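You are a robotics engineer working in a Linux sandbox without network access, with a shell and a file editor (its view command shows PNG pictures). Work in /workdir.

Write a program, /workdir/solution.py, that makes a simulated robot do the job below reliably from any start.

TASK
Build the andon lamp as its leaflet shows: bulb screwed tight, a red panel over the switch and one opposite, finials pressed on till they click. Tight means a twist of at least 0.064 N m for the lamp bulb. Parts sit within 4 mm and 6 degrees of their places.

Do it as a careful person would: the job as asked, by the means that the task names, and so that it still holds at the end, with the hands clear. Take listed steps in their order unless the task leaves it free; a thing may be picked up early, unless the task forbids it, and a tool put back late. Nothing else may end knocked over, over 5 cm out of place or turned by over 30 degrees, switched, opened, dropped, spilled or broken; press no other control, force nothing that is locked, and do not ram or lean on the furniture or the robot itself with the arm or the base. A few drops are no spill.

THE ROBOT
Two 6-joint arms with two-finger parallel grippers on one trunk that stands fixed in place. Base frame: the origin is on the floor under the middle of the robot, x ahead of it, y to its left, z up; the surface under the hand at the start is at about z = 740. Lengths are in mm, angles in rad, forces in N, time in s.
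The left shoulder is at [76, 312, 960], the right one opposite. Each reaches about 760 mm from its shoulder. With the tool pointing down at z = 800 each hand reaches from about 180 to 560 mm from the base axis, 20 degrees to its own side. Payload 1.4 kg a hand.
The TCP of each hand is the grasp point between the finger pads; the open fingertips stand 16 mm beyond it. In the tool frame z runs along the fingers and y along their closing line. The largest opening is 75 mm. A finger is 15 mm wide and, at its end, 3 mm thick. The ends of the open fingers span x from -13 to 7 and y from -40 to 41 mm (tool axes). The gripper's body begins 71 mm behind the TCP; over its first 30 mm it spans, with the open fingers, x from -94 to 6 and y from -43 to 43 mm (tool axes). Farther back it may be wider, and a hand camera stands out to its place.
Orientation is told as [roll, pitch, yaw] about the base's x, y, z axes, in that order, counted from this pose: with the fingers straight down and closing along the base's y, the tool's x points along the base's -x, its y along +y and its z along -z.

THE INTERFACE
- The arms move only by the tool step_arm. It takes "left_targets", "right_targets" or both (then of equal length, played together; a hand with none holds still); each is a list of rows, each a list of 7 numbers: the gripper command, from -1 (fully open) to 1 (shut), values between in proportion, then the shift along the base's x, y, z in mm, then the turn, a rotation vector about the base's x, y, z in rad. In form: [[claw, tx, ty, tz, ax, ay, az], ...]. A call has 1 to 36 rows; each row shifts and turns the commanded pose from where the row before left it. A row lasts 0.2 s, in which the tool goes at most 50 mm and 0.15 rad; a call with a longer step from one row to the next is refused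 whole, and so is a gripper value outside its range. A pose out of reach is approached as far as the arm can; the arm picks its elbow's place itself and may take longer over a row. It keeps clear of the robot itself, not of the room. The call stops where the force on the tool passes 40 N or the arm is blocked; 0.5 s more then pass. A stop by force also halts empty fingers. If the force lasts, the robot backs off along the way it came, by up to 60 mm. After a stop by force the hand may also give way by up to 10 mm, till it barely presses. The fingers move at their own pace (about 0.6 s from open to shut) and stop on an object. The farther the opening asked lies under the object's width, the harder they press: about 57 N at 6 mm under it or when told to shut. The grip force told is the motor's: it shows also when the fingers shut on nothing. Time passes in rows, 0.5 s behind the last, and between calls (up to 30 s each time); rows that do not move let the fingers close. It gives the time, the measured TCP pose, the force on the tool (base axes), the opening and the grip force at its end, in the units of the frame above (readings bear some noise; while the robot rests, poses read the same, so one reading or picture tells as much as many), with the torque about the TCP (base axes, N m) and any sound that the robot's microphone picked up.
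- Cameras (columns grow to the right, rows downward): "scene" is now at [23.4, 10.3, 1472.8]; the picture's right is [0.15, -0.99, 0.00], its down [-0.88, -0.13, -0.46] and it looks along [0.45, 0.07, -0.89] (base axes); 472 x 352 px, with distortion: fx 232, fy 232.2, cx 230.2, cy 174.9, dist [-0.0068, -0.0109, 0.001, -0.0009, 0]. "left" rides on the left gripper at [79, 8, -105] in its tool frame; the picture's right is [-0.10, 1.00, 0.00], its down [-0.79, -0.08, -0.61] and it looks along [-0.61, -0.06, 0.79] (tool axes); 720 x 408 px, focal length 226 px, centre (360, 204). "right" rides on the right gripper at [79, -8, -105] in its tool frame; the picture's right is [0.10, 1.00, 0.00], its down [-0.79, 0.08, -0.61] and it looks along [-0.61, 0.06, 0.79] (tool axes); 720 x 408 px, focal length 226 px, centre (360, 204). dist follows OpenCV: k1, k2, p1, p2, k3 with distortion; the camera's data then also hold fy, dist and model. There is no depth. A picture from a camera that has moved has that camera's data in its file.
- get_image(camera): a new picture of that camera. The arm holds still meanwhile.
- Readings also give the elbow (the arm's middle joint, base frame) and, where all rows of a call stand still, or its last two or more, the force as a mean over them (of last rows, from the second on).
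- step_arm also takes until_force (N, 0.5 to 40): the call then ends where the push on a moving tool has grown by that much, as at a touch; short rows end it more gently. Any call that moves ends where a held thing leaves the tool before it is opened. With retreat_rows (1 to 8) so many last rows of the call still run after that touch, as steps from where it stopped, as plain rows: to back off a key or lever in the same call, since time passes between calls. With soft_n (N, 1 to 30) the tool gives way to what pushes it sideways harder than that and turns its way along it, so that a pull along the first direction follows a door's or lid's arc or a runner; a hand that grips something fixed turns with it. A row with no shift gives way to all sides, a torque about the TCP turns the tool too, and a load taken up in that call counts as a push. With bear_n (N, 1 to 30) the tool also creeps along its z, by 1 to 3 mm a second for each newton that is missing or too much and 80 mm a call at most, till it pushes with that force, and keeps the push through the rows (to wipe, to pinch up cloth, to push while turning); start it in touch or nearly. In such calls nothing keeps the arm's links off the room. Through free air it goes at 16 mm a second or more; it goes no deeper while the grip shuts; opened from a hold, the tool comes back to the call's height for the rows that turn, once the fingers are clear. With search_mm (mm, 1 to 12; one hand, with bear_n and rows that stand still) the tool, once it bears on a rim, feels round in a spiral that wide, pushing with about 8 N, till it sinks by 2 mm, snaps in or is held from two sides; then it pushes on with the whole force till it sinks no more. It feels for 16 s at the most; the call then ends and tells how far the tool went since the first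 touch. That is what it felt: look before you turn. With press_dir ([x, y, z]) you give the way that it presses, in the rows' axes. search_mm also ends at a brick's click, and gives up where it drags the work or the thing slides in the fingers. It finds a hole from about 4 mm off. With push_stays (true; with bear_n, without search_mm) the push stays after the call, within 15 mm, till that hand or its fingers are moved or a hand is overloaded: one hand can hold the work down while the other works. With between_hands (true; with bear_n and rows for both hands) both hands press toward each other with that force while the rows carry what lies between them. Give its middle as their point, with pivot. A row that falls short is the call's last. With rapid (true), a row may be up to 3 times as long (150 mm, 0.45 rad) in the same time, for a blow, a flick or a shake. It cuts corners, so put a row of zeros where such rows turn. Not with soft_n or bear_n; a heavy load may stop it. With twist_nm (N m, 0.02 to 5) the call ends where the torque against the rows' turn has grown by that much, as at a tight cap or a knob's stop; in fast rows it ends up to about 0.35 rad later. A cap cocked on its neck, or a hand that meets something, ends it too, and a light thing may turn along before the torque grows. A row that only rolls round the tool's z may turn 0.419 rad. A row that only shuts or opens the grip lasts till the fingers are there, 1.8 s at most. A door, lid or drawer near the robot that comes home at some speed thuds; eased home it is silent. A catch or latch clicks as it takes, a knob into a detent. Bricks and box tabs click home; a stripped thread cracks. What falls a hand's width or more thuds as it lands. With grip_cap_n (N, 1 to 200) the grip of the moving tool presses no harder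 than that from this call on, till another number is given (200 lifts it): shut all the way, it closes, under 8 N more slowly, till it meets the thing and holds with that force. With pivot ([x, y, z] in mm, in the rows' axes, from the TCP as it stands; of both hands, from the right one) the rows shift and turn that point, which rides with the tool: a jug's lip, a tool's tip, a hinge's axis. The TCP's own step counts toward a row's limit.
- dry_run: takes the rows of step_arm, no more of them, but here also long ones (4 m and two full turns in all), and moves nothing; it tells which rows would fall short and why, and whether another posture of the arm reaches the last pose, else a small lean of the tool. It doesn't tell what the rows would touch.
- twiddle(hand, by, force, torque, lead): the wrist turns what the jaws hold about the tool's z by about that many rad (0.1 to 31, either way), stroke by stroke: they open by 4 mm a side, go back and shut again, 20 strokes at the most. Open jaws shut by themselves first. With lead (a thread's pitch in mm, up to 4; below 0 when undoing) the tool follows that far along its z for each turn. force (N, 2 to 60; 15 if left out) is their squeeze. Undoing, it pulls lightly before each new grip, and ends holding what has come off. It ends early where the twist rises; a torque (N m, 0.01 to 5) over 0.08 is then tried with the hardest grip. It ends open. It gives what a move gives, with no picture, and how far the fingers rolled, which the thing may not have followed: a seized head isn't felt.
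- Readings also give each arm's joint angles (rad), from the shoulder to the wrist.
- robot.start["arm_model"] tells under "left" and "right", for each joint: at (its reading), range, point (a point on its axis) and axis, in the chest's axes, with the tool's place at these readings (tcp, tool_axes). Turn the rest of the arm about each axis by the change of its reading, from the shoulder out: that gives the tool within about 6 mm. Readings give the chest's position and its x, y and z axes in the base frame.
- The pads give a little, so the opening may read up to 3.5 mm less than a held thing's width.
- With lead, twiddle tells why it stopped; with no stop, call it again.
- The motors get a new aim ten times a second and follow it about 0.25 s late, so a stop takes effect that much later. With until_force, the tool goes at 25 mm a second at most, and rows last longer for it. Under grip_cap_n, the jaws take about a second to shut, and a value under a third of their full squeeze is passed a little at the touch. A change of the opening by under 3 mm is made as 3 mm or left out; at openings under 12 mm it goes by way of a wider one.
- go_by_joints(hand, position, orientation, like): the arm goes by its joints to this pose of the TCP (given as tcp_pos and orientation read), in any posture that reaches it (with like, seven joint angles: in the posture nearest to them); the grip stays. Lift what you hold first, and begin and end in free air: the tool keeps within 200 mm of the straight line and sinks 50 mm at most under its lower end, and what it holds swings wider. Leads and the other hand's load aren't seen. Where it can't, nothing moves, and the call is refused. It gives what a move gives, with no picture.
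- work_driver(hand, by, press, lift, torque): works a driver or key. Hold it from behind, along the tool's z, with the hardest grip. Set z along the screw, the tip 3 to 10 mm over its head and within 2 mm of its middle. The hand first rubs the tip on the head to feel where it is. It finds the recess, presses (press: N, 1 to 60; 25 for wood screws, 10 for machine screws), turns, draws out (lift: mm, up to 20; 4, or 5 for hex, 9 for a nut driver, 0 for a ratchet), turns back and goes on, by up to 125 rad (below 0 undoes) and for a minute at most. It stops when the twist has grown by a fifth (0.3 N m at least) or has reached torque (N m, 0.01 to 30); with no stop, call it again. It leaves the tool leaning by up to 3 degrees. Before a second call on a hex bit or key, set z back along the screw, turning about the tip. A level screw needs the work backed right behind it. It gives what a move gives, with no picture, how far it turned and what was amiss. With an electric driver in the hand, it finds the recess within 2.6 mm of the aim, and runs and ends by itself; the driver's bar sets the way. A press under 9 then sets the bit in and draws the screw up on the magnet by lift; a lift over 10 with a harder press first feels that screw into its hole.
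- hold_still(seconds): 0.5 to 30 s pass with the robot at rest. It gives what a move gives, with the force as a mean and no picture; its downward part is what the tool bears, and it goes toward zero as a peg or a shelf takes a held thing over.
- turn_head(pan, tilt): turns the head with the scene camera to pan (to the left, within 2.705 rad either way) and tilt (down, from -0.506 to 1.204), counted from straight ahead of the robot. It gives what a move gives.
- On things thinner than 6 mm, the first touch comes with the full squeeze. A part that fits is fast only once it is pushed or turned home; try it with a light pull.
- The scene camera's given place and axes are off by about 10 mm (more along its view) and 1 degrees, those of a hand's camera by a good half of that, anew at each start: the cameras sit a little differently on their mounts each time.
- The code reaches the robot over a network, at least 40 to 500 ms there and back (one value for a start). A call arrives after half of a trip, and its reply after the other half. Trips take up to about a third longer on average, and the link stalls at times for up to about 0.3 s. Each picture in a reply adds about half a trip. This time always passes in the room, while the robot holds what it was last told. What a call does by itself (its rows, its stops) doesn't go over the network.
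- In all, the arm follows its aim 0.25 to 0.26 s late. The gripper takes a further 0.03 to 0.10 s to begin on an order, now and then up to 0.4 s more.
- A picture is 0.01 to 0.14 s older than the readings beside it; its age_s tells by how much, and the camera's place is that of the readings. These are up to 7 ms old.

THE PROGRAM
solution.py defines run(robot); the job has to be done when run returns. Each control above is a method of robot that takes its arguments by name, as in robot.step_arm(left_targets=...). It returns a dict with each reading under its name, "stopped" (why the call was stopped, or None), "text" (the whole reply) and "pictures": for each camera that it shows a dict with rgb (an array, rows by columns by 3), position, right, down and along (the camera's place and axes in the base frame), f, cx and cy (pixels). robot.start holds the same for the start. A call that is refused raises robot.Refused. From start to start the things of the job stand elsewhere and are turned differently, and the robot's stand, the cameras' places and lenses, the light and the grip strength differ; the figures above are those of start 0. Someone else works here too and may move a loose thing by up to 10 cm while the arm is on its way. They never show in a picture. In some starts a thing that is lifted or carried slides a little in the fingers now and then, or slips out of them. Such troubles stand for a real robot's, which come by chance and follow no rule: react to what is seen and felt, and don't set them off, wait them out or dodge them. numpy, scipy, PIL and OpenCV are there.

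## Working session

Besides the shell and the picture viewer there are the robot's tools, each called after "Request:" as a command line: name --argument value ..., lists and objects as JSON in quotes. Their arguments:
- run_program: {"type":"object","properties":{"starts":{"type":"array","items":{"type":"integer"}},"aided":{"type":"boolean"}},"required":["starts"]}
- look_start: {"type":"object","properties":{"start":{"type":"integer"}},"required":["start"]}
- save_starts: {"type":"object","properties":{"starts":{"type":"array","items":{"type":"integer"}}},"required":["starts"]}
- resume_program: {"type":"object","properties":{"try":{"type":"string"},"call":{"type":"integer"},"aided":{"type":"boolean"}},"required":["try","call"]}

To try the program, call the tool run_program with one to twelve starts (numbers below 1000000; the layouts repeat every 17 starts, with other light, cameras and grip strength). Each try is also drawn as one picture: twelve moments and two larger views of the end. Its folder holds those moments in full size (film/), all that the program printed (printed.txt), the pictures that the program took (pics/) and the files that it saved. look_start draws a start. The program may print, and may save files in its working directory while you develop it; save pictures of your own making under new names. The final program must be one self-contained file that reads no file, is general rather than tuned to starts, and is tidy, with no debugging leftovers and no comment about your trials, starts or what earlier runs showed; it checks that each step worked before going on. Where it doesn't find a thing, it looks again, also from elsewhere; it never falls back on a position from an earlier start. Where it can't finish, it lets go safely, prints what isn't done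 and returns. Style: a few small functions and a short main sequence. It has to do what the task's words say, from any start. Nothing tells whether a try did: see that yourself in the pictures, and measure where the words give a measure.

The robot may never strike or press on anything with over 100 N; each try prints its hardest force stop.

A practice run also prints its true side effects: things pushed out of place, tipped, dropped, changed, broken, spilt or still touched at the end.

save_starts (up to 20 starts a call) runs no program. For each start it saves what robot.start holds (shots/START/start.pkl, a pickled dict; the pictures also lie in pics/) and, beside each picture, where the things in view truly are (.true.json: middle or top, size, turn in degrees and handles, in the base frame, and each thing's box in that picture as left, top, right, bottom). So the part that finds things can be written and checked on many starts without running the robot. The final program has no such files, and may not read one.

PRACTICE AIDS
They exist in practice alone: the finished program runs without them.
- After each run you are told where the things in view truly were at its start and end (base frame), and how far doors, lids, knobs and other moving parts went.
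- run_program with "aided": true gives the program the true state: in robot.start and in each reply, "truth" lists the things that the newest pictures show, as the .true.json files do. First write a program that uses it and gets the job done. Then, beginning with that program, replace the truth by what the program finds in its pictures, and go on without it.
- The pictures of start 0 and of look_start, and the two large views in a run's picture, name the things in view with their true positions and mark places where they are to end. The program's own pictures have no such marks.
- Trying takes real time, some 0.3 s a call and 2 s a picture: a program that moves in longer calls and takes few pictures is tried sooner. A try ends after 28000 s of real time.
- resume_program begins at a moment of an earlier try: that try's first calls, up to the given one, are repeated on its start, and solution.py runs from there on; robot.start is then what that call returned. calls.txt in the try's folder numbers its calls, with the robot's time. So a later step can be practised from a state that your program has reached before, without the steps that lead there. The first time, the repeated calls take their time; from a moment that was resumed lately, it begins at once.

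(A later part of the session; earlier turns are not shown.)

Request:
run_program --starts '[97,98,99,100,101,102,103,104,105,106,107,108]' --aided true

```text
start 97: the program ran to its end; ended at 3146 s after 838 calls; force stops 0; side effects: none; picture: runs/029_start97/film.png
truly, at the start (base frame, mm): battery pack middle [322.0, -86.0, 759.0], turned 9.0 degrees; bulb holder middle [291.0, -261.0, 766.0], turned 99.0 degrees; lamp post middle [565.0, -170.0, 839.0], turned -90.0 degrees; red lamp panel middle [333.0, 170.0, 813.0], turned -90.0 degrees; plain rail middle [440.0, 275.0, 756.0], turned 0.0 degrees; lamp post middle [565.0, -230.0, 839.0], turned -90.0 degrees; cream lamp panel middle [403.0, 170.0, 813.0], turned -90.0 degrees; plain rail middle [381.0, 322.0, 756.0], turned 5.0 degrees; lamp post middle [565.0, -290.0, 839.0], turned -90.0 degrees; red lamp panel middle [473.0, 170.0, 813.0], turned -90.0 degrees; lipped rail middle [344.0, 392.0, 762.0], turned -177.0 degrees; lamp post middle [565.0, -350.0, 839.0], turned -90.0 degrees; cream lamp panel middle [543.0, 170.0, 813.0], turned -90.0 degrees; lipped rail middle [369.0, 488.0, 754.0], turned 30.0 degrees; lamp bulb middle [423.0, -408.0, 767.0], turned -18.0 degrees; brass finial middle [362.0, 77.0, 760.0], turned 95.0 degrees
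truly, at the end (base frame, mm): lamp post middle [538.0, 25.0, 855.0], turned -103.0 degrees; red lamp panel middle [525.0, -28.0, 849.0], turned -103.0 degrees; plain rail middle [484.0, 38.0, 917.0], turned -14.0 degrees; lamp post middle [512.0, -82.0, 855.0], turned -104.0 degrees; cream lamp panel middle [485.0, 38.0, 849.0], turned -14.0 degrees; plain rail middle [459.0, -69.0, 917.0], turned -13.0 degrees; lamp post middle [431.0, 51.0, 855.0], turned -104.0 degrees; red lamp panel middle [418.0, -3.0, 849.0], turned -103.0 degrees; lipped rail middle [418.0, -2.0, 923.0], turned -103.0 degrees; lamp post middle [405.0, -56.0, 855.0], turned -104.0 degrees; cream lamp panel middle [458.0, -69.0, 849.0], turned -14.0 degrees; lipped rail middle [525.0, -29.0, 923.0], turned -103.0 degrees; brass finial middle [512.0, -82.0, 944.0], turned 10.0 degrees; brass finial middle [629.0, 27.0, 749.0], turned 80.0 degrees; brass finial middle [431.0, 51.0, 944.0], turned -147.0 degrees; brass finial middle [538.0, 25.0, 944.0], turned -39.0 degrees
filled 18 of 19

start 98: the program ran to its end; ended at 2470 s after 716 calls; force stops 0; side effects: none; picture: runs/029_start98/film.png
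truly, at the start (base frame, mm): battery pack middle [270.0, -195.0, 759.0], turned 171.0 degrees; bulb holder middle [448.0, -220.0, 766.0], turned 100.0 degrees; lamp post middle [515.0, -120.0, 839.0], turned -90.0 degrees; red lamp panel middle [283.0, 220.0, 813.0], turned -90.0 degrees; plain rail middle [390.0, 325.0, 756.0], turned 0.0 degrees; lamp post middle [515.0, -180.0, 839.0], turned -90.0 degrees; cream lamp panel middle [353.0, 220.0, 813.0], turned -90.0 degrees; plain rail middle [316.0, 401.0, 756.0], turned -177.0 degrees; lamp post middle [515.0, -240.0, 839.0], turned -90.0 degrees; red lamp panel middle [423.0, 220.0, 813.0], turned -90.0 degrees; lipped rail middle [383.0, 533.0, 751.0], turned 31.0 degrees; lamp post middle [515.0, -300.0, 839.0], turned -90.0 degrees; cream lamp panel middle [493.0, 220.0, 813.0], turned -90.0 degrees; lipped rail middle [390.0, 460.0, 762.0], turned 0.0 degrees; lamp bulb middle [562.0, -239.0, 767.0], turned 86.0 degrees; brass finial middle [345.0, -220.0, 760.0], turned -104.0 degrees
truly, at the end (base frame, mm): lamp post middle [495.0, 105.0, 855.0], turned -90.0 degrees; red lamp panel middle [385.0, 51.0, 849.0], turned -90.0 degrees; plain rail middle [440.0, 105.0, 917.0], turned 0.0 degrees; lamp post middle [495.0, -5.0, 855.0], turned -91.0 degrees; cream lamp panel middle [440.0, 105.0, 849.0], turned 0.0 degrees; plain rail middle [439.0, -5.0, 917.0], turned -180.0 degrees; lamp post middle [384.0, -4.0, 855.0], turned -90.0 degrees; red lamp panel middle [495.0, 50.0, 849.0], turned -90.0 degrees; lipped rail middle [495.0, 50.0, 923.0], turned -90.0 degrees; lamp post middle [385.0, 105.0, 855.0], turned -90.0 degrees; cream lamp panel middle [440.0, -5.0, 849.0], turned 0.0 degrees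; lipped rail middle [384.0, 50.0, 923.0], turned -90.0 degrees; brass finial middle [385.0, -4.0, 944.0], turned -45.0 degrees; brass finial middle [385.0, 105.0, 944.0], turned -157.0 degrees; brass finial middle [495.0, 105.0, 944.0], turned -169.0 degrees; brass finial middle [495.0, -5.0, 945.0], turned 113.0 degrees
filled 19 of 19

start 99: the program ran to its end; ended at 2272 s after 700 calls; force stops 0; side effects: none; picture: runs/029_start99/film.png
truly, at the start (base frame, mm): battery pack middle [558.0, 72.0, 759.0], turned -126.0 degrees; bulb holder middle [421.0, -220.0, 766.0], turned 151.0 degrees; lamp post middle [515.0, -170.0, 839.0], turned -90.0 degrees; red lamp panel middle [283.0, 170.0, 813.0], turned -90.0 degrees; plain rail middle [455.0, 293.0, 756.0], turned 150.0 degrees; lamp post middle [515.0, -230.0, 839.0], turned -90.0 degrees; cream lamp panel middle [353.0, 170.0, 813.0], turned -90.0 degrees; plain rail middle [427.0, 513.0, 745.0], turned -154.0 degrees; lamp post middle [515.0, -290.0, 839.0], turned -90.0 degrees; red lamp panel middle [423.0, 170.0, 813.0], turned -90.0 degrees; lipped rail middle [279.0, 367.0, 762.0], turned 90.0 degrees; lamp post middle [515.0, -350.0, 839.0], turned -90.0 degrees; cream lamp panel middle [493.0, 170.0, 813.0], turned -90.0 degrees; lipped rail middle [408.0, 390.0, 762.0], turned 13.0 degrees; lamp bulb middle [528.0, -402.0, 767.0], turned 24.0 degrees; brass finial middle [239.0, 20.0, 760.0], turned 93.0 degrees
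truly, at the end (base frame, mm): lamp post middle [496.0, 55.0, 855.0], turned -90.0 degrees; red lamp panel middle [496.0, 0.0, 849.0], turned -90.0 degrees; plain rail middle [441.0, -55.0, 917.0], turned -179.0 degrees; lamp post middle [495.0, -55.0, 855.0], turned -90.0 degrees; plain rail middle [441.0, 55.0, 917.0], turned 180.0 degrees; lamp post middle [386.0, 55.0, 855.0], turned -90.0 degrees; red lamp panel middle [385.0, 1.0, 849.0], turned -90.0 degrees; lipped rail middle [386.0, 0.0, 923.0], turned -90.0 degrees; lamp post middle [385.0, -55.0, 855.0], turned -90.0 degrees; cream lamp panel middle [441.0, -55.0, 849.0], turned 0.0 degrees; lipped rail middle [495.0, 0.0, 923.0], turned -90.0 degrees; brass finial middle [386.0, 55.0, 944.0], turned 106.0 degrees; brass finial middle [496.0, 55.0, 944.0], turned -134.0 degrees; brass finial middle [385.0, -55.0, 944.0], turned -66.0 degrees; brass finial middle [495.0, -55.0, 944.0], turned -148.0 degrees
filled 19 of 19

start 100: the program ran to its end; ended at 2112 s after 610 calls; force stops 0; side effects: none; picture: runs/029_start100/film.png
truly, at the start (base frame, mm): battery pack middle [337.0, -113.0, 759.0], turned -64.0 degrees; bulb holder middle [242.0, -82.0, 766.0], turned -60.0 degrees; lamp post middle [515.0, -70.0, 839.0], turned -90.0 degrees; red lamp panel middle [283.0, 270.0, 813.0], turned -90.0 degrees; plain rail middle [390.0, 375.0, 756.0], turned 0.0 degrees; lamp post middle [515.0, -130.0, 839.0], turned -90.0 degrees; cream lamp panel middle [353.0, 270.0, 813.0], turned -90.0 degrees; plain rail middle [390.0, 420.0, 756.0], turned 0.0 degrees; lamp post middle [515.0, -190.0, 839.0], turned -90.0 degrees; red lamp panel middle [423.0, 270.0, 813.0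], turned -90.0 degrees; lipped rail middle [509.0, 482.0, 762.0], turned 89.0 degrees; lamp post middle [515.0, -250.0, 839.0], turned -90.0 degrees; cream lamp panel middle [493.0, 270.0, 813.0], turned -90.0 degrees; lipped rail middle [388.0, 608.0, 751.0], turned -66.0 degrees; lamp bulb middle [255.0, -203.0, 767.0], turned -61.0 degrees; brass finial middle [265.0, 106.0, 760.0], turned 139.0 degrees
truly, at the end (base frame, mm): bulb holder middle [440.0, 100.0, 796.0], turned -90.0 degrees; lamp post middle [495.0, 155.0, 855.0], turned -90.0 degrees; red lamp panel middle [385.0, 101.0, 849.0], turned -89.0 degrees; plain rail middle [441.0, 45.0, 918.0], turned -1.0 degrees; lamp post middle [385.0, 155.0, 855.0], turned 0.0 degrees; cream lamp panel middle [440.0, 155.0, 849.0], turned 0.0 degrees; plain rail middle [439.0, 155.0, 917.0], turned 0.0 degrees; lamp post middle [495.0, 45.0, 855.0], turned -180.0 degrees; red lamp panel middle [495.0, 101.0, 849.0], turned -90.0 degrees; lipped rail middle [385.0, 100.0, 923.0], turned -89.0 degrees; lamp post middle [385.0, 45.0, 855.0], turned -90.0 degrees; cream lamp panel middle [441.0, 45.0, 849.0], turned 0.0 degrees; lipped rail middle [495.0, 100.0, 923.0], turned 90.0 degrees; lamp bulb middle [440.0, 100.0, 822.0], turned -135.0 degrees; brass finial middle [495.0, 155.0, 944.0], turned 157.0 degrees; brass finial middle [495.0, 45.0, 944.0], turned -24.0 degrees
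filled 19 of 19

start 101: the program ran to its end; ended at 2556 s after 693 calls; force stops 0; side effects: none; picture: runs/029_start101/film.png
truly, at the start (base frame, mm): battery pack middle [429.0, -64.0, 759.0], turned -109.0 degrees; bulb holder middle [296.0, 20.0, 766.0], turned 50.0 degrees; lamp post middle [565.0, -20.0, 839.0], turned -90.0 degrees; red lamp panel middle [333.0, 320.0, 813.0], turned -90.0 degrees; plain rail middle [440.0, 425.0, 756.0], turned 0.0 degrees; lamp post middle [565.0, -80.0, 839.0], turned -90.0 degrees; cream lamp panel middle [403.0, 320.0, 813.0], turned -90.0 degrees; plain rail middle [440.0, 470.0, 756.0], turned 0.0 degrees; lamp post middle [565.0, -140.0, 839.0], turned -90.0 degrees; red lamp panel middle [473.0, 320.0, 813.0], turned -90.0 degrees; lipped rail middle [503.0, 560.0, 762.0], turned -53.0 degrees; lamp post middle [565.0, -200.0, 839.0], turned -90.0 degrees; cream lamp panel middle [543.0, 320.0, 813.0], turned -90.0 degrees; lipped rail middle [404.0, 650.0, 751.0], turned -180.0 degrees; lamp bulb middle [320.0, -185.0, 767.0], turned 175.0 degrees; brass finial middle [642.0, 12.0, 749.0], turned 15.0 degrees
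truly, at the end (base frame, mm): bulb holder middle [451.0, 152.0, 796.0], turned 91.0 degrees; lamp post middle [504.0, 210.0, 855.0], turned -88.0 degrees; red lamp panel middle [506.0, 155.0, 849.0], turned -88.0 degrees; plain rail middle [453.0, 98.0, 918.0], turned 1.0 degrees; lamp post middle [508.0, 100.0, 855.0], turned -88.0 degrees; cream lamp panel middle [449.0, 208.0, 849.0], turned 2.0 degrees; plain rail middle [449.0, 208.0, 917.0], turned 2.0 degrees; lamp post middle [394.0, 206.0, 855.0], turned 2.0 degrees; red lamp panel middle [396.0, 151.0, 849.0], turned -88.0 degrees; lipped rail middle [396.0, 151.0, 923.0], turned -88.0 degrees; lamp post middle [398.0, 96.0, 855.0], turned -88.0 degrees; cream lamp panel middle [453.0, 98.0, 849.0], turned -178.0 degrees; lipped rail middle [506.0, 154.0, 923.0], turned 92.0 degrees; lamp bulb middle [451.0, 152.0, 822.0], turned 65.0 degrees; brass finial middle [504.0, 210.0, 944.0], turned -133.0 degrees; brass finial middle [508.0, 100.0, 944.0], turned -74.0 degrees
filled 19 of 19

start 102: the program ran to its end; ended at 2132 s after 635 calls; force stops 0; side effects: none; picture: runs/029_start102/film.png
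truly, at the start (base frame, mm): battery pack middle [257.0, -17.0, 759.0], turned 159.0 degrees; bulb holder middle [248.0, -198.0, 766.0], turned -104.0 degrees; lamp post middle [515.0, -120.0, 839.0], turned -90.0 degrees; red lamp panel middle [283.0, 220.0, 813.0], turned -90.0 degrees; plain rail middle [390.0, 325.0, 756.0], turned 0.0 degrees; lamp post middle [515.0, -180.0, 839.0], turned -90.0 degrees; cream lamp panel middle [353.0, 220.0, 813.0], turned -90.0 degrees; plain rail middle [390.0, 370.0, 756.0], turned 0.0 degrees; lamp post middle [515.0, -240.0, 839.0], turned -90.0 degrees; red lamp panel middle [423.0, 220.0, 813.0], turned -90.0 degrees; lipped rail middle [483.0, 474.0, 762.0], turned -82.0 degrees; lamp post middle [515.0, -300.0, 839.0], turned -90.0 degrees; cream lamp panel middle [493.0, 220.0, 813.0], turned -90.0 degrees; lipped rail middle [382.0, 495.0, 762.0], turned 36.0 degrees; lamp bulb middle [459.0, -310.0, 767.0], turned 30.0 degrees; brass finial middle [452.0, -57.0, 760.0], turned -174.0 degrees
truly, at the end (base frame, mm): bulb holder middle [440.0, 50.0, 796.0], turned 91.0 degrees; lamp post middle [495.0, 105.0, 855.0], turned -90.0 degrees; red lamp panel middle [385.0, 51.0, 849.0], turned -90.0 degrees; plain rail middle [440.0, -4.0, 917.0], turned 0.0 degrees; lamp post middle [495.0, -5.0, 855.0], turned -90.0 degrees; plain rail middle [440.0, 105.0, 917.0], turned 0.0 degrees; lamp post middle [385.0, 106.0, 855.0], turned -90.0 degrees; red lamp panel middle [495.0, 51.0, 849.0], turned -90.0 degrees; lipped rail middle [385.0, 50.0, 923.0], turned -90.0 degrees; lamp post middle [385.0, -4.0, 855.0], turned -90.0 degrees; cream lamp panel middle [440.0, -5.0, 849.0], turned -1.0 degrees; lipped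 rail middle [494.0, 50.0, 923.0], turned -90.0 degrees; lamp bulb middle [440.0, 50.0, 822.0], turned -161.0 degrees; brass finial middle [385.0, 106.0, 944.0], turned 68.0 degrees; brass finial middle [385.0, -4.0, 944.0], turned -50.0 degrees; brass finial middle [495.0, 105.0, 944.0], turned -2.0 degrees
filled 19 of 19

start 103: the program ran to its end; ended at 2491 s after 656 calls; force stops 0; side effects: none; picture: runs/029_start103/film.png
truly, at the start (base frame, mm): battery pack middle [628.0, 41.0, 755.0], turned 91.0 degrees; bulb holder middle [306.0, -199.0, 766.0], turned -123.0 degrees; lamp post middle [565.0, -170.0, 839.0], turned -90.0 degrees; red lamp panel middle [333.0, 170.0, 813.0], turned -90.0 degrees; plain rail middle [389.0, 271.0, 756.0], turned -12.0 degrees; lamp post middle [565.0, -230.0, 839.0], turned -90.0 degrees; cream lamp panel middle [403.0, 170.0, 813.0], turned -90.0 degrees; plain rail middle [359.0, 419.0, 756.0], turned 172.0 degrees; lamp post middle [565.0, -290.0, 839.0], turned -90.0 degrees; red lamp panel middle [473.0, 170.0, 813.0], turned -90.0 degrees; lipped rail middle [563.0, 358.0, 762.0], turned -75.0 degrees; lamp post middle [565.0, -350.0, 839.0], turned -90.0 degrees; cream lamp panel middle [543.0, 170.0, 813.0], turned -90.0 degrees; lipped rail middle [427.0, 502.0, 751.0], turned -21.0 degrees; lamp bulb middle [326.0, -284.0, 767.0], turned 55.0 degrees; brass finial middle [448.0, 146.0, 760.0], turned 93.0 degrees
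truly, at the end (base frame, mm): bulb holder middle [480.0, 0.0, 796.0], turned -94.0 degrees; lamp post middle [542.0, 50.0, 855.0], turned -95.0 degrees; red lamp panel middle [537.0, -5.0, 849.0], turned -95.0 degrees; plain rail middle [450.0, 306.0, 756.0], turned -25.0 degrees; lamp post middle [532.0, -60.0, 855.0], turned -95.0 degrees; cream lamp panel middle [485.0, 55.0, 875.0], turned -3.0 degrees; plain rail middle [426.0, 395.0, 756.0], turned 179.0 degrees; lamp post middle [427.0, 59.0, 855.0], turned -5.0 degrees; red lamp panel middle [423.0, 4.0, 849.0], turned -94.0 degrees; lipped rail middle [563.0, 358.0, 762.0], turned -76.0 degrees; lamp post middle [419.0, -51.0, 855.0], turned -95.0 degrees; cream lamp panel middle [475.0, -55.0, 849.0], turned -4.0 degrees; lipped rail middle [427.0, 502.0, 751.0], turned -21.0 degrees; lamp bulb middle [480.0, 0.0, 822.0], turned -148.0 degrees; brass finial middle [448.0, 146.0, 760.0], turned 93.0 degrees; brass finial middle [555.0, -260.0, 760.0], turned 177.0 degrees
filled 11 of 19

start 104: the program ran to its end; ended at 4311 s after 952 calls; force stops 0; side effects: none; picture: runs/029_start104/film.png
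truly, at the start (base frame, mm): battery pack middle [664.0, 88.0, 748.0], turned 89.0 degrees; bulb holder middle [639.0, -173.0, 762.0], turned 140.0 degrees; lamp post middle [565.0, -120.0, 839.0], turned -90.0 degrees; red lamp panel middle [333.0, 220.0, 813.0], turned -90.0 degrees; plain rail middle [440.0, 325.0, 756.0], turned 0.0 degrees; lamp post middle [565.0, -180.0, 839.0], turned -90.0 degrees; cream lamp panel middle [403.0, 220.0, 813.0], turned -90.0 degrees; plain rail middle [525.0, 507.0, 754.0], turned -157.0 degrees; lamp post middle [565.0, -240.0, 839.0], turned -90.0 degrees; red lamp panel middle [473.0, 220.0, 813.0], turned -90.0 degrees; lipped rail middle [531.0, 416.0, 762.0], turned -6.0 degrees; lamp post middle [565.0, -300.0, 839.0], turned -90.0 degrees; cream lamp panel middle [543.0, 220.0, 813.0], turned -90.0 degrees; lipped rail middle [351.0, 484.0, 762.0], turned -129.0 degrees; lamp bulb middle [497.0, -407.0, 764.0], turned -71.0 degrees; brass finial middle [520.0, -86.0, 760.0], turned 150.0 degrees
truly, at the end (base frame, mm): bulb holder middle [484.0, 59.0, 796.0], turned 161.0 degrees; lamp post middle [666.0, 159.0, 756.0], turned -16.0 degrees; red lamp panel middle [618.0, -10.0, 753.0], turned -166.0 degrees; plain rail middle [630.0, 234.0, 761.0], turned -16.0 degrees; lamp post middle [414.0, 25.0, 855.0], turned -109.0 degrees; cream lamp panel middle [517.0, 127.0, 788.0], turned -21.0 degrees; plain rail middle [466.0, 6.0, 917.0], turned 161.0 degrees; lamp post middle [518.0, -11.0, 855.0], turned -109.0 degrees; red lamp panel middle [432.0, 77.0, 849.0], turned -108.0 degrees; lipped rail middle [699.0, 215.0, 817.0], turned -34.0 degrees; lamp post middle [449.0, 129.0, 855.0], turned -109.0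 degrees; cream lamp panel middle [466.0, 8.0, 849.0], turned -19.0 degrees; lipped rail middle [439.0, 74.0, 922.0], turned 62.0 degrees; lamp bulb middle [484.0, 59.0, 822.0], turned -180.0 degrees; brass finial middle [520.0, -86.0, 760.0], turned 150.0 degrees; brass finial middle [591.0, 228.0, 759.0], turned 179.0 degrees
filled 15 of 19

start 105: the program ran to its end; ended at 2017 s after 635 calls; force stops 0; side effects: none; picture: runs/029_start105/film.png
truly, at the start (base frame, mm): battery pack middle [447.0, -214.0, 759.0], turned -60.0 degrees; bulb holder middle [302.0, -190.0, 766.0], turned -138.0 degrees; lamp post middle [565.0, -120.0, 839.0], turned -90.0 degrees; red lamp panel middle [333.0, 220.0, 813.0], turned -90.0 degrees; plain rail middle [440.0, 325.0, 756.0], turned 0.0 degrees; lamp post middle [565.0, -180.0, 839.0], turned -90.0 degrees; cream lamp panel middle [403.0, 220.0, 813.0], turned -90.0 degrees; plain rail middle [440.0, 370.0, 756.0], turned 0.0 degrees; lamp post middle [565.0, -240.0, 839.0], turned -90.0 degrees; red lamp panel middle [473.0, 220.0, 813.0], turned -90.0 degrees; lipped rail middle [524.0, 406.0, 762.0], turned 177.0 degrees; lamp post middle [565.0, -300.0, 839.0], turned -90.0 degrees; cream lamp panel middle [543.0, 220.0, 813.0], turned -90.0 degrees; lipped rail middle [453.0, 555.0, 751.0], turned 31.0 degrees; lamp bulb middle [308.0, -310.0, 767.0], turned 23.0 degrees; brass finial middle [374.0, 33.0, 760.0], turned 110.0 degrees
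truly, at the end (base frame, mm): bulb holder middle [449.0, 52.0, 796.0], turned 4.0 degrees; lamp post middle [501.0, 110.0, 855.0], turned -87.0 degrees; red lamp panel middle [503.0, 56.0, 849.0], turned -87.0 degrees; plain rail middle [451.0, -3.0, 918.0], turned 3.0 degrees; lamp post middle [507.0, 0.0, 855.0], turned -87.0 degrees; plain rail middle [446.0, 107.0, 917.0], turned 2.0 degrees; lamp post middle [391.0, 104.0, 855.0], turned -87.0 degrees; red lamp panel middle [394.0, 50.0, 849.0], turned -87.0 degrees; lipped rail middle [503.0, 55.0, 923.0], turned 93.0 degrees; lamp post middle [397.0, -5.0, 855.0], turned -87.0 degrees; cream lamp panel middle [452.0, -3.0, 849.0], turned 2.0 degrees; lipped rail middle [394.0, 49.0, 923.0], turned -87.0 degrees; lamp bulb middle [449.0, 52.0, 822.0], turned -176.0 degrees; brass finial middle [501.0, 110.0, 944.0], turned -52.0 degrees; brass finial middle [391.0, 104.0, 944.0], turned 166.0 degrees; brass finial middle [507.0, 0.0, 944.0], turned -93.0 degrees
filled 19 of 19

start 106: the program ran to its end; ended at 2657 s after 727 calls; force stops 0; side effects: none; picture: runs/029_start106/film.png
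truly, at the start (base frame, mm): battery pack middle [310.0, 202.0, 759.0], turned -76.0 degrees; bulb holder middle [264.0, 124.0, 766.0], turned -44.0 degrees; lamp post middle [515.0, -20.0, 839.0], turned -90.0 degrees; red lamp panel middle [283.0, 320.0, 813.0], turned -90.0 degrees; plain rail middle [257.0, 499.0, 756.0], turned 81.0 degrees; lamp post middle [515.0, -80.0, 839.0], turned -90.0 degrees; cream lamp panel middle [353.0, 320.0, 813.0], turned -90.0 degrees; plain rail middle [390.0, 470.0, 756.0], turned 0.0 degrees; lamp post middle [515.0, -140.0, 839.0], turned -90.0 degrees; red lamp panel middle [423.0, 320.0, 813.0], turned -90.0 degrees; lipped rail middle [390.0, 515.0, 762.0], turned 0.0 degrees; lamp post middle [515.0, -200.0, 839.0], turned -90.0 degrees; cream lamp panel middle [493.0, 320.0, 813.0], turned -90.0 degrees; lipped rail middle [422.0, 626.0, 749.0], turned 17.0 degrees; lamp bulb middle [276.0, -138.0, 767.0], turned -79.0 degrees; brass finial middle [565.0, -54.0, 760.0], turned -29.0 degrees
truly, at the end (base frame, mm): bulb holder middle [440.0, 150.0, 796.0], turned -179.0 degrees; lamp post middle [495.0, 205.0, 855.0], turned -90.0 degrees; red lamp panel middle [495.0, 151.0, 849.0], turned 90.0 degrees; plain rail middle [441.0, 95.0, 918.0], turned 0.0 degrees; lamp post middle [385.0, 96.0, 855.0], turned 0.0 degrees; cream lamp panel middle [440.0, 206.0, 849.0], turned 0.0 degrees; plain rail middle [440.0, 205.0, 917.0], turned 0.0 degrees; lamp post middle [385.0, 205.0, 855.0], turned -90.0 degrees; red lamp panel middle [385.0, 151.0, 849.0], turned -90.0 degrees; lipped rail middle [495.0, 150.0, 923.0], turned -89.0 degrees; lamp post middle [495.0, 95.0, 855.0], turned -180.0 degrees; cream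 lamp panel middle [440.0, 95.0, 849.0], turned -1.0 degrees; lipped rail middle [385.0, 150.0, 923.0], turned -90.0 degrees; lamp bulb middle [440.0, 150.0, 822.0], turned -125.0 degrees; brass finial middle [385.0, 205.0, 944.0], turned 2.0 degrees; brass finial middle [495.0, 205.0, 944.0], turned -71.0 degrees
filled 19 of 19

start 107: the program ran to its end; ended at 2121 s after 517 calls; force stops 0; side effects: none; picture: runs/029_start107/film.png
truly, at the start (base frame, mm): battery pack middle [317.0, -303.0, 759.0], turned -76.0 degrees; bulb holder middle [226.0, -164.0, 765.0], turned 127.0 degrees; lamp post middle [515.0, -220.0, 839.0], turned -90.0 degrees; red lamp panel middle [283.0, 120.0, 813.0], turned -90.0 degrees; plain rail middle [390.0, 225.0, 756.0], turned 0.0 degrees; lamp post middle [515.0, -280.0, 839.0], turned -90.0 degrees; cream lamp panel middle [353.0, 120.0, 813.0], turned -90.0 degrees; plain rail middle [449.0, 479.0, 745.0], turned -147.0 degrees; lamp post middle [515.0, -340.0, 839.0], turned -90.0 degrees; red lamp panel middle [423.0, 120.0, 813.0], turned -90.0 degrees; lipped rail middle [352.0, 323.0, 762.0], turned 67.0 degrees; lamp post middle [515.0, -400.0, 839.0], turned -90.0 degrees; cream lamp panel middle [493.0, 120.0, 813.0], turned -90.0 degrees; lipped rail middle [521.0, 296.0, 762.0], turned -69.0 degrees; lamp bulb middle [554.0, -369.0, 767.0], turned -60.0 degrees; brass finial middle [218.0, -61.0, 748.0], turned -128.0 degrees
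truly, at the end (base frame, mm): bulb holder middle [454.0, -26.0, 800.0], turned 148.0 degrees; lamp post middle [441.0, 56.0, 855.0], turned -32.0 degrees; red lamp panel middle [488.0, 26.0, 849.0], turned -33.0 degrees; plain rail middle [390.0, 225.0, 756.0], turned 0.0 degrees; lamp post middle [382.0, -37.0, 855.0], turned -32.0 degrees; cream lamp panel middle [411.0, 9.0, 849.0], turned -122.0 degrees; plain rail middle [449.0, 479.0, 745.0], turned -147.0 degrees; lamp post middle [475.0, -96.0, 855.0], turned -32.0 degrees; red lamp panel middle [429.0, -67.0, 849.0], turned -32.0 degrees; lipped rail middle [352.0, 323.0, 762.0], turned 67.0 degrees; lamp post middle [534.0, -3.0, 855.0], turned 148.0 degrees; cream lamp panel middle [497.0, 120.0, 813.0], turned -90.0 degrees; lipped rail middle [521.0, 296.0, 762.0], turned -69.0 degrees; lamp bulb middle [456.0, -23.0, 825.0], turned -119.0 degrees; brass finial middle [325.0, -433.0, 759.0], turned -48.0 degrees; brass finial middle [597.0, -245.0, 749.0], turned -167.0 degrees
filled 10 of 19

start 108: the program ran to its end; ended at 2647 s after 740 calls; force stops 0; side effects: none; picture: runs/029_start108/film.png
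truly, at the start (base frame, mm): battery pack middle [242.0, -128.0, 759.0], turned 178.0 degrees; bulb holder middle [379.0, -188.0, 766.0], turned -59.0 degrees; lamp post middle [515.0, -120.0, 839.0], turned -90.0 degrees; red lamp panel middle [283.0, 220.0, 813.0], turned -90.0 degrees; plain rail middle [390.0, 325.0, 756.0], turned 0.0 degrees; lamp post middle [515.0, -180.0, 839.0], turned -90.0 degrees; cream lamp panel middle [353.0, 220.0, 813.0], turned -90.0 degrees; plain rail middle [351.0, 372.0, 756.0], turned 179.0 degrees; lamp post middle [515.0, -240.0, 839.0], turned -90.0 degrees; red lamp panel middle [423.0, 220.0, 813.0], turned -90.0 degrees; lipped rail middle [499.0, 469.0, 762.0], turned 40.0 degrees; lamp post middle [515.0, -300.0, 839.0], turned -90.0 degrees; cream lamp panel middle [493.0, 220.0, 813.0], turned -90.0 degrees; lipped rail middle [332.0, 528.0, 749.0], turned -179.0 degrees; lamp bulb middle [455.0, -323.0, 767.0], turned -14.0 degrees; brass finial middle [582.0, -16.0, 748.0], turned -71.0 degrees
truly, at the end (base frame, mm): lamp post middle [498.0, 106.0, 855.0], turned -91.0 degrees; red lamp panel middle [387.0, 53.0, 849.0], turned -91.0 degrees; plain rail middle [442.0, -4.0, 917.0], turned 0.0 degrees; lamp post middle [497.0, -4.0, 855.0], turned -91.0 degrees; cream lamp panel middle [443.0, 107.0, 849.0], turned -1.0 degrees; plain rail middle [443.0, 107.0, 917.0], turned 179.0 degrees; lamp post middle [388.0, 108.0, 855.0], turned -91.0 degrees; red lamp panel middle [497.0, 52.0, 849.0], turned -90.0 degrees; lipped rail middle [497.0, 51.0, 923.0], turned -91.0 degrees; lamp post middle [386.0, -3.0, 855.0], turned -91.0 degrees; cream lamp panel middle [442.0, -3.0, 849.0], turned 0.0 degrees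; lipped rail middle [387.0, 52.0, 923.0], turned 89.0 degrees; brass finial middle [386.0, -3.0, 944.0], turned -22.0 degrees; brass finial middle [498.0, 106.0, 944.0], turned 142.0 degrees; brass finial middle [497.0, -4.0, 944.0], turned -103.0 degrees; brass finial middle [388.0, 108.0, 944.0], turned 110.0 degrees
filled 19 of 19
```

```bash
cd /workdir; cat lg.sh; for s in 97 98 99 100 101 102 103 104 105 106 107 108; do echo "--- $s"; grep -h "setback\|Could not\|LAMP\|lamp not" runs/029_start$s/log.txt | sed 's/  setback: the//' | cut -c1-75 | awk '{printf "%s; ", $0} END {print ""}' | cut -c1-1500; done
```

```text
# lg.sh RUN START [from-call to-call] [grep pattern]
awk -v a=${3:-0} -v b=${4:-99999} '{n=substr($1,2)+0; if (substr($1,1,1)!="[" || n>=a && n<=b) print}' /workdir/runs/$(printf %03d $1)_start$2/log.txt | grep -v " found " | grep -E "${5:-.}" | sed 's/  */ /g; s/array//g; s/\[ /[/g; s/\. / /g; s/\.\]/]/g; s/ \]/]/g' | cut -c1-${W:-220}
--- 97
[132]   setback: no hand finds a way to do it; [138]   setback: no hand finds a way to do it; [143]   setback: no hand finds a way to do it; [151]   setback: no hand finds a way to do it; [156]   setback: no hand finds a way to do it; [349]  post does not go in; [419]   LAMP FOUND [  13.2  -15.  -164.9] 0 0.55; [560]  left arm was stopped: it fell short; [647]  finial does not snap on; [681]  finial does not go in; [754]   setback: no hand finds a way to do it; [758]   setback: no hand finds a way to do it; [762]   setback: no hand finds a way to do it; [766]   lamp not found (np.float64(0.21), 806); [766]   setback: no hand finds a way to do it; [770]   setback: no hand finds a way to do it; [772]   lamp not found (np.float64(0.16), 1079); [774]   setback: no hand finds a way to do it; [778]   lamp not found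 (np.float64(0.22), 826); [778]   setback: no hand finds a way to do it; [780]   lamp not found (np.float64(0.25), 748); [782]   setback: no hand finds a way to do it; [786]   setback: no hand finds a way to do it; [790]   setback: no hand finds a way to do it; [794]   setback: no hand finds a way to do it; [798]   lamp not found (np.float64(0.18), 988); [798]   setback: no hand finds a way to do it; [802]   setback: no hand finds a way to do it; [806]   setback: no hand finds a way to do it; [810]   setback: no hand finds a way to do it; [814]   lamp not found (np.float64(0.21), 756); [814]   setback: no hand finds a way to do it; [820]   lamp not found (np.float64(0.26)
--- 98
[119]  left arm was stopped: it fell short; [130]  fingers do not get round the battery; [145]  fingers do not get round the battery; 
--- 99
[120]  holder does not go in; [506]  lipped rail does not go in; [512]  lipped rail does not go in; [551]  finial does not go in; [601]  finial is not where it was; [662]  right arm was stopped: it fell short; 
--- 100
[215]  post is not where it was; [314]  red panel does not go in; [397]  plain rail is not where it was; [504]  finial does not go in; [592]   lamp not found (np.float64(0.27), 1623); 
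--- 101
[189]  bulb is not where it was; [312]   lamp not found (np.float64(0.22), 617); [369]  post does not go in; [377]  post does not go in; [384]  post does not go in; [588]  left arm was stopped: it fell short; 
--- 102
[583]  finial does not go in; [589]  finial does not go in; 
--- 103
[328]  post does not go in; [432]   lamp not found (np.float64(0.21), 1946); [443]   lamp not found (np.float64(0.14), 415); [443]  lamp is not where it was; [445]   lamp not found (np.float64(0.12), 457); [445]  lamp is not where it was; [447]   lamp not found (np.float64(0.14), 488); [447]  lamp is not where it was; [449]   lamp not found (np.float64(0.12), 400); [449]  lamp is not where it was; [451]   lamp not found (np.float64(0.13), 451); [451]  lamp is not where it was; [453]   lamp not found (np.float64(0.16), 450); [455]   lamp not found (np.float64(0.19), 513); [470]   lamp not found (np.float64(0.24), 2692); [479]   lamp not found (np.float64(0.25), 1948); [484]  plain rail does not go in; [486]   lamp not found (np.float64(0.26), 1930); [490]  plain rail does not go in; [492]   lamp not found (np.float64(0.25), 1978); [494]   lamp not found (np.float64(0.24), 1968); [498]  plain rail does not go in; [521]  plain rail does not go in; [523]   lamp not found (np.float64(0.26), 1977); [528]  plain rail does not go in; [535]  plain rail does not go in; [557]  plain rail does not go in; [563]  plain rail does not go in; [570]  plain rail does not go in; [592]  plain rail does not go in; [594]   lamp not found (np.float64(0.25), 1949); [598]  plain rail does not go in; [600]   lamp not found (np.float64(0.26), 1908); [605]  plain rail does not go in; [607]   lamp not found (np.float64(0.27), 1868); [612]  plain rail does not go in; [635]  plain rail does not go in; [642]
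--- 104
[379]  post does not go in; [424]  red panel does not go in; [615]  left arm was stopped: stopped in row 5 (left hand): the arm was bloc; [636]  left arm was stopped: stopped in row 5 (left hand): the arm was bloc; [656]  left arm was stopped: stopped in row 5 (left hand): the arm was bloc; [676]  left arm was stopped: stopped in row 4 (left hand): the arm was bloc; [697]  left arm was stopped: stopped in row 4 (left hand): the arm was bloc; [718]  left arm was stopped: stopped in row 4 (left hand): the arm was bloc; [738]  left arm was stopped: stopped in row 5 (left hand): the arm was bloc; [759]  left arm was stopped: stopped in row 4 (left hand): the arm was bloc; [779]  left arm was stopped: it fell short; [781]   lamp not found (np.float64(0.11), 2499); [781]  finial is not where it was; [783]   lamp not found (np.float64(0.09), 2720); [785]   lamp not found (np.float64(0.11), 2025); [787]   lamp not found (np.float64(0.08), 2568); [789]   lamp not found (np.float64(0.1), 1736); [791]   lamp not found (np.float64(0.08), 2014); [794]   lamp not found (np.float64(0.1), 1445); [796]   lamp not found (np.float64(0.1), 1467); [798]   lamp not found (np.float64(0.1), 1408); [800]   lamp not found (np.float64(0.09), 1599); [802]   lamp not found (np.float64(0.06), 1444); [804]   LAMP FOUND [  23.6    1.9 -235.7] 2 0.58; [807]   lamp not found (np.float64(0.14), 954); [809]   lamp not found (np.float64(0.13), 1495); [811]   lamp not found (np.float64(0.19), 1518); [815]   lamp 
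--- 105
[135]  holder does not go in; [318]  post does not go in; 
--- 106
[294]  post does not go in; [320]  post does not go in; [503]   LAMP FOUND [ 1.1 -2.3 -4.1] 2 0.61; [539]   setback: no hand finds a way to do it; [592]  finial is not where it was; [630]  left arm was stopped: it fell short; [640]   LAMP FOUND [ 0.3 -1.4  3.7] 0 0.57; 
--- 107
[191]   setback: no hand finds a way to do it; [195]   setback: no hand finds a way to do it; [199]   setback: no hand finds a way to do it; [370]  right arm was stopped: it fell short; [372]   lamp not found (np.float64(0.06), 1139); [372]  lamp is not where it was; [374]   lamp not found (np.float64(0.06), 968); [374]  lamp is not where it was; [383]   lamp not found (np.float64(0.13), 1006); [396]   lamp not found (np.float64(0.05), 1079); [396]  lamp is not where it was; [398]   lamp not found (np.float64(0.05), 1008); [398]  lamp is not where it was; [400]   lamp not found (np.float64(0.04), 976); [400]  lamp is not where it was; [411]   LAMP FOUND [  49.1   32.  1037.4] 12 0.63; [515]   setback: no hand finds a way to do it; [515]   setback: no hand finds a way to do it; [515]   setback: no hand finds a way to do it; [515]   setback: no hand finds a way to do it; [515]   setback: no hand finds a way to do it; [515]   setback: no hand finds a way to do it; [515]   setback: no hand finds a way to do it; [515]   setback: no hand finds a way to do it; [515]   setback: no hand finds a way to do it; [515]   setback: no hand finds a way to do it; [515]   setback: no hand finds a way to do it; [515]   setback: no hand finds a way to do it; [515]   setback: no hand finds a way to do it; [515]   setback: no hand finds a way to do it; [515]   setback: no hand finds a way to do it; [515]   setback: no hand finds a way to do it; [515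]   setback: no hand finds a way to do it; [515]  
--- 108
[109]  finial is not where it was; [120]  finial is not where it was; [188]  holder does not go in; [196]  holder does not go in; [226]  bulb is not where it was; [402]  post does not go in; [428]  red panel does not go in; [594]   lamp not found (np.float64(0.25), 2513); [641]   lamp not found (np.float64(0.25), 2017); [663]  finial is not where it was; [682]   lamp not found (np.float64(0.23), 1321); 
```

```bash
cd /workdir; W=230 ./lg.sh 29 107 335 376; W=200 ./lg.sh 29 107 411 515 "==|move|setback|check|LAMP" | head -40
```

```text
[337] check 0.7 0.75 355 [-0.1 0 -0.1 -0.1 0.4 -0.3] 0.79 347 [-1.2 -0 0.8 0.4 2.4 0.1] (([-0.3, -0.8, 0.3]), -92.0, 0)
[337] == post [55 -55] call 337 t=1339 cpu=539
[337] move post right 1.9 [75 -350 88] to [22.2 -58.1 103.7] None [20 20] 18.0
[339] seen 0.77 0.58 206 [-0.1 -0.8 -0 3.4 0.2 2.2]
[341] short [-1.7 0.3 -0.7 0.3 4.9 2.8] [0.5 0 0]
[342] at grasp [-1.4 -0.2 -0.2 -1.7 5 0.9] [-1.8 0.3 -0.7] (([0.1, -0.2, 0]), -90.0, 0)
[343] shut 18.1 18.5 54.6 [-1.2 0.1 -0.1 -0.8 4 1.2] [-1.7 -0.6 0]
[347] grasp False 0.54 0.41 757 [-0.1 0.5 -1.5 -7.2 5 0.6] [0.1 -1.5 -2.1 -20.7 5.1 13.2]
[347] over 0.75 (np.float64(0.46), 1129) [-1.1 1.2 1 9.2 -24.9 1.4] lamp [-30.9 -1.1 -36.3] seat [0 0] [] (([-0.1, 0.3, 1.7]), 88.0, 1)
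[348] near [0.6 0.2 -1 -1.9 -0.7 -3.3] [-3.7 3.9 -0]
[349] work [0.2 -0.3 -0.8 -3.1 -8.4 4] [-0 -0 -3] [1.1 -0.5 3.5] [-4 7 6] 
[350] work [-0.1 -0.9 -11 -10.1 7.3 1.7] [-0 -0 -3] [1.8 0.7 -1.7] [10 -5 -3] 
[351] work [-0.7 -0.2 -0.2 -1.2 0.6 4.8] [-0 -0 -0.5] [-1.4 -0.4 -0.5] [1 -1 -1] 
[355] check 0.79 0.6 237 [0.1 -0.4 0.1 3.3 1.7 -0.1] 0.69 234 [0.2 -0.9 1.8 -3.8 -0.1 7.4] (([0.4, -0.5, 0.3]), 88.0, 0)
[355] == post [-55 55] call 355 t=1394 cpu=546
[355] move post right 3.5 [-129 -241.5 9.4] to [-84.2 55.6 103.7] None [35 55] 18.0
[358] seen 0.72 0.72 736 [-0.4 0.8 0.5 -3.8 2.9 2.8]
[360] at grasp [0.5 0.2 -0.4 2.4 -1.8 4.1] [-0.3 0.1 -0.8] (([0.4, -0.2, -1]), 17.0, 90)
[361] shut 18.1 18.5 55.3 [0.7 0.4 -0.2 2 -0.2 3] [0.1 0.2 0.2]
[365] grasp False 0.72 0.7 663 [-0.5 -0 -0 2 3.2 1.9] [0.1 -0 0.1 1.9 -7.5 4.5]
[365] over 0.68 (np.float64(0.61), 1353) [0.6 2.5 2.8 2.1 -12.1 2.5] lamp [-31.2 -1.7 -36.8] seat [0 0] [] (([1.7, 0.3, 1.5]), -92.0, 0)
[366] near [0.6 1 0.4 5.7 -3.1 -2.2] [3.9 3.7 0]
[367] work [-0.8 0.4 -1.3 1.3 2.5 4.1] [-0 -0 -3] [0.9 -0.3 1.6] [6 -8 1] 
[370] setback: the right arm was stopped: it fell short
[370] move post right 4.7 [-4.6 0 8.1] to [-84.1 55.2 103.7] None [180 55] 18.0
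[370] tight route 16
[372] setback: the lamp is not where it was
[372] move post right 7.7 [-4.6 0 8.1] to [-84.1 55.2 103.7] None [180 55] 18.0
[374] setback: the lamp is not where it was
[374] move post right 4.8 [-4.6 0 8.1] to [-127.5 -258.5 9.3] 0 [180 35] 18.0
[411] LAMP FOUND [49.1 32 1037.4] 12 0.63
[413] move post right 3.3 [-36.5 -273 9.6] to [-57.7 13.1 103.7] None [30 60] 18.0
[430] check 0.65 0.86 576 [-0.2 -0.2 -0.2 -0.4 0.4 0.5] 0.91 573 [-1 -1.3 0.6 -37.9 23 12] (([-0.4, 0.4, 0.3]), -32.0, 0)
[430] == post [-55 -55] call 430 t=1803 cpu=758
[430] move post right 3.4 [-144.6 -260.6 9.5] to [35.6 -45.9 103.7] None [30 60] 18.0
[447] check 0.7 0.88 571 [0.1 -0.4 -0.3 -0.5 0.3 2.6] 0.92 557 [-0.5 -1.3 0.4 -32.6 19 13.3] (([-0.3, 0.9, 0.3]), -32.0, 0)
[447] == red panel [55 0] call 447 t=1854 cpu=765
[447] move red panel left 2.2 [-157 170 62] to [47.9 75.4 97.8] None [35 35] 4.0
[470] check 0.59 0.76 83 [-0.1 -0.1 0 0.9 -0.7 -3.9] 0.44 24 [0.4 -1.1 5.2 13.9 78 -42.7] (([1 , -0.6, 0.2]), -32.0, 0)
[470] == red panel [-55 0] call 470 t=1931 cpu=777
[470] move red panel left 2.5 [-17 170 62] to [-11.3 -16.7 97.8] None [40 40] 4.0
[491] check 0.63 0.63 77 [-0 -0 0 0.4 -0.5 -4.8] 0.67 68 [-0.8 0.1 0.8 -12.3 -9.7 -5.2] (([0.6, -0.6, 0.2]), -32.0, 0)
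[491] == cream panel [0 55] call 491 t=2002 cpu=789
[491] move cream panel right 3.7 [-87 170 62] to [-28.8 59.3 97.8] None [25 25] 4.0
[515] check 0.59 0.71 84 [-0.2 0.1 0 -1.5 -2.3 1] 0.8 78 [-1.1 -0.7 -0.2 -2.1 2.9 1.9] (([-0.4, 0.5, 0.2]), -122.0, 0)
[515] == cream panel [0 -55] call 515 t=2084 cpu=801
[515] setback: no hand finds a way to do it
[515] setback: no hand finds a way to do it
[515] setback: no hand finds a way to do it
[515] setback: no hand finds a way to do it
[515] setback: no hand finds a way to do it
[515] setback: no hand finds a way to do it
[515] setback: no hand finds a way to do it
[515] setback: no hand finds a way to do it
[515] setback: no hand finds a way to do it
[515] setback: no hand finds a way to do it
[515] setback: no hand finds a way to do it
[515] setback: no hand finds a way to do it
[515] setback: no hand finds a way to do it
[515] setback: no hand finds a way to do it
[515] setback: no hand finds a way to do it
[515] setback: no hand finds a way to do it
[515] setback: no hand finds a way to do it
[515] setback: no hand finds a way to do it
[515] setback: no hand finds a way to do it
[515] setback: no hand finds a way to do it
```

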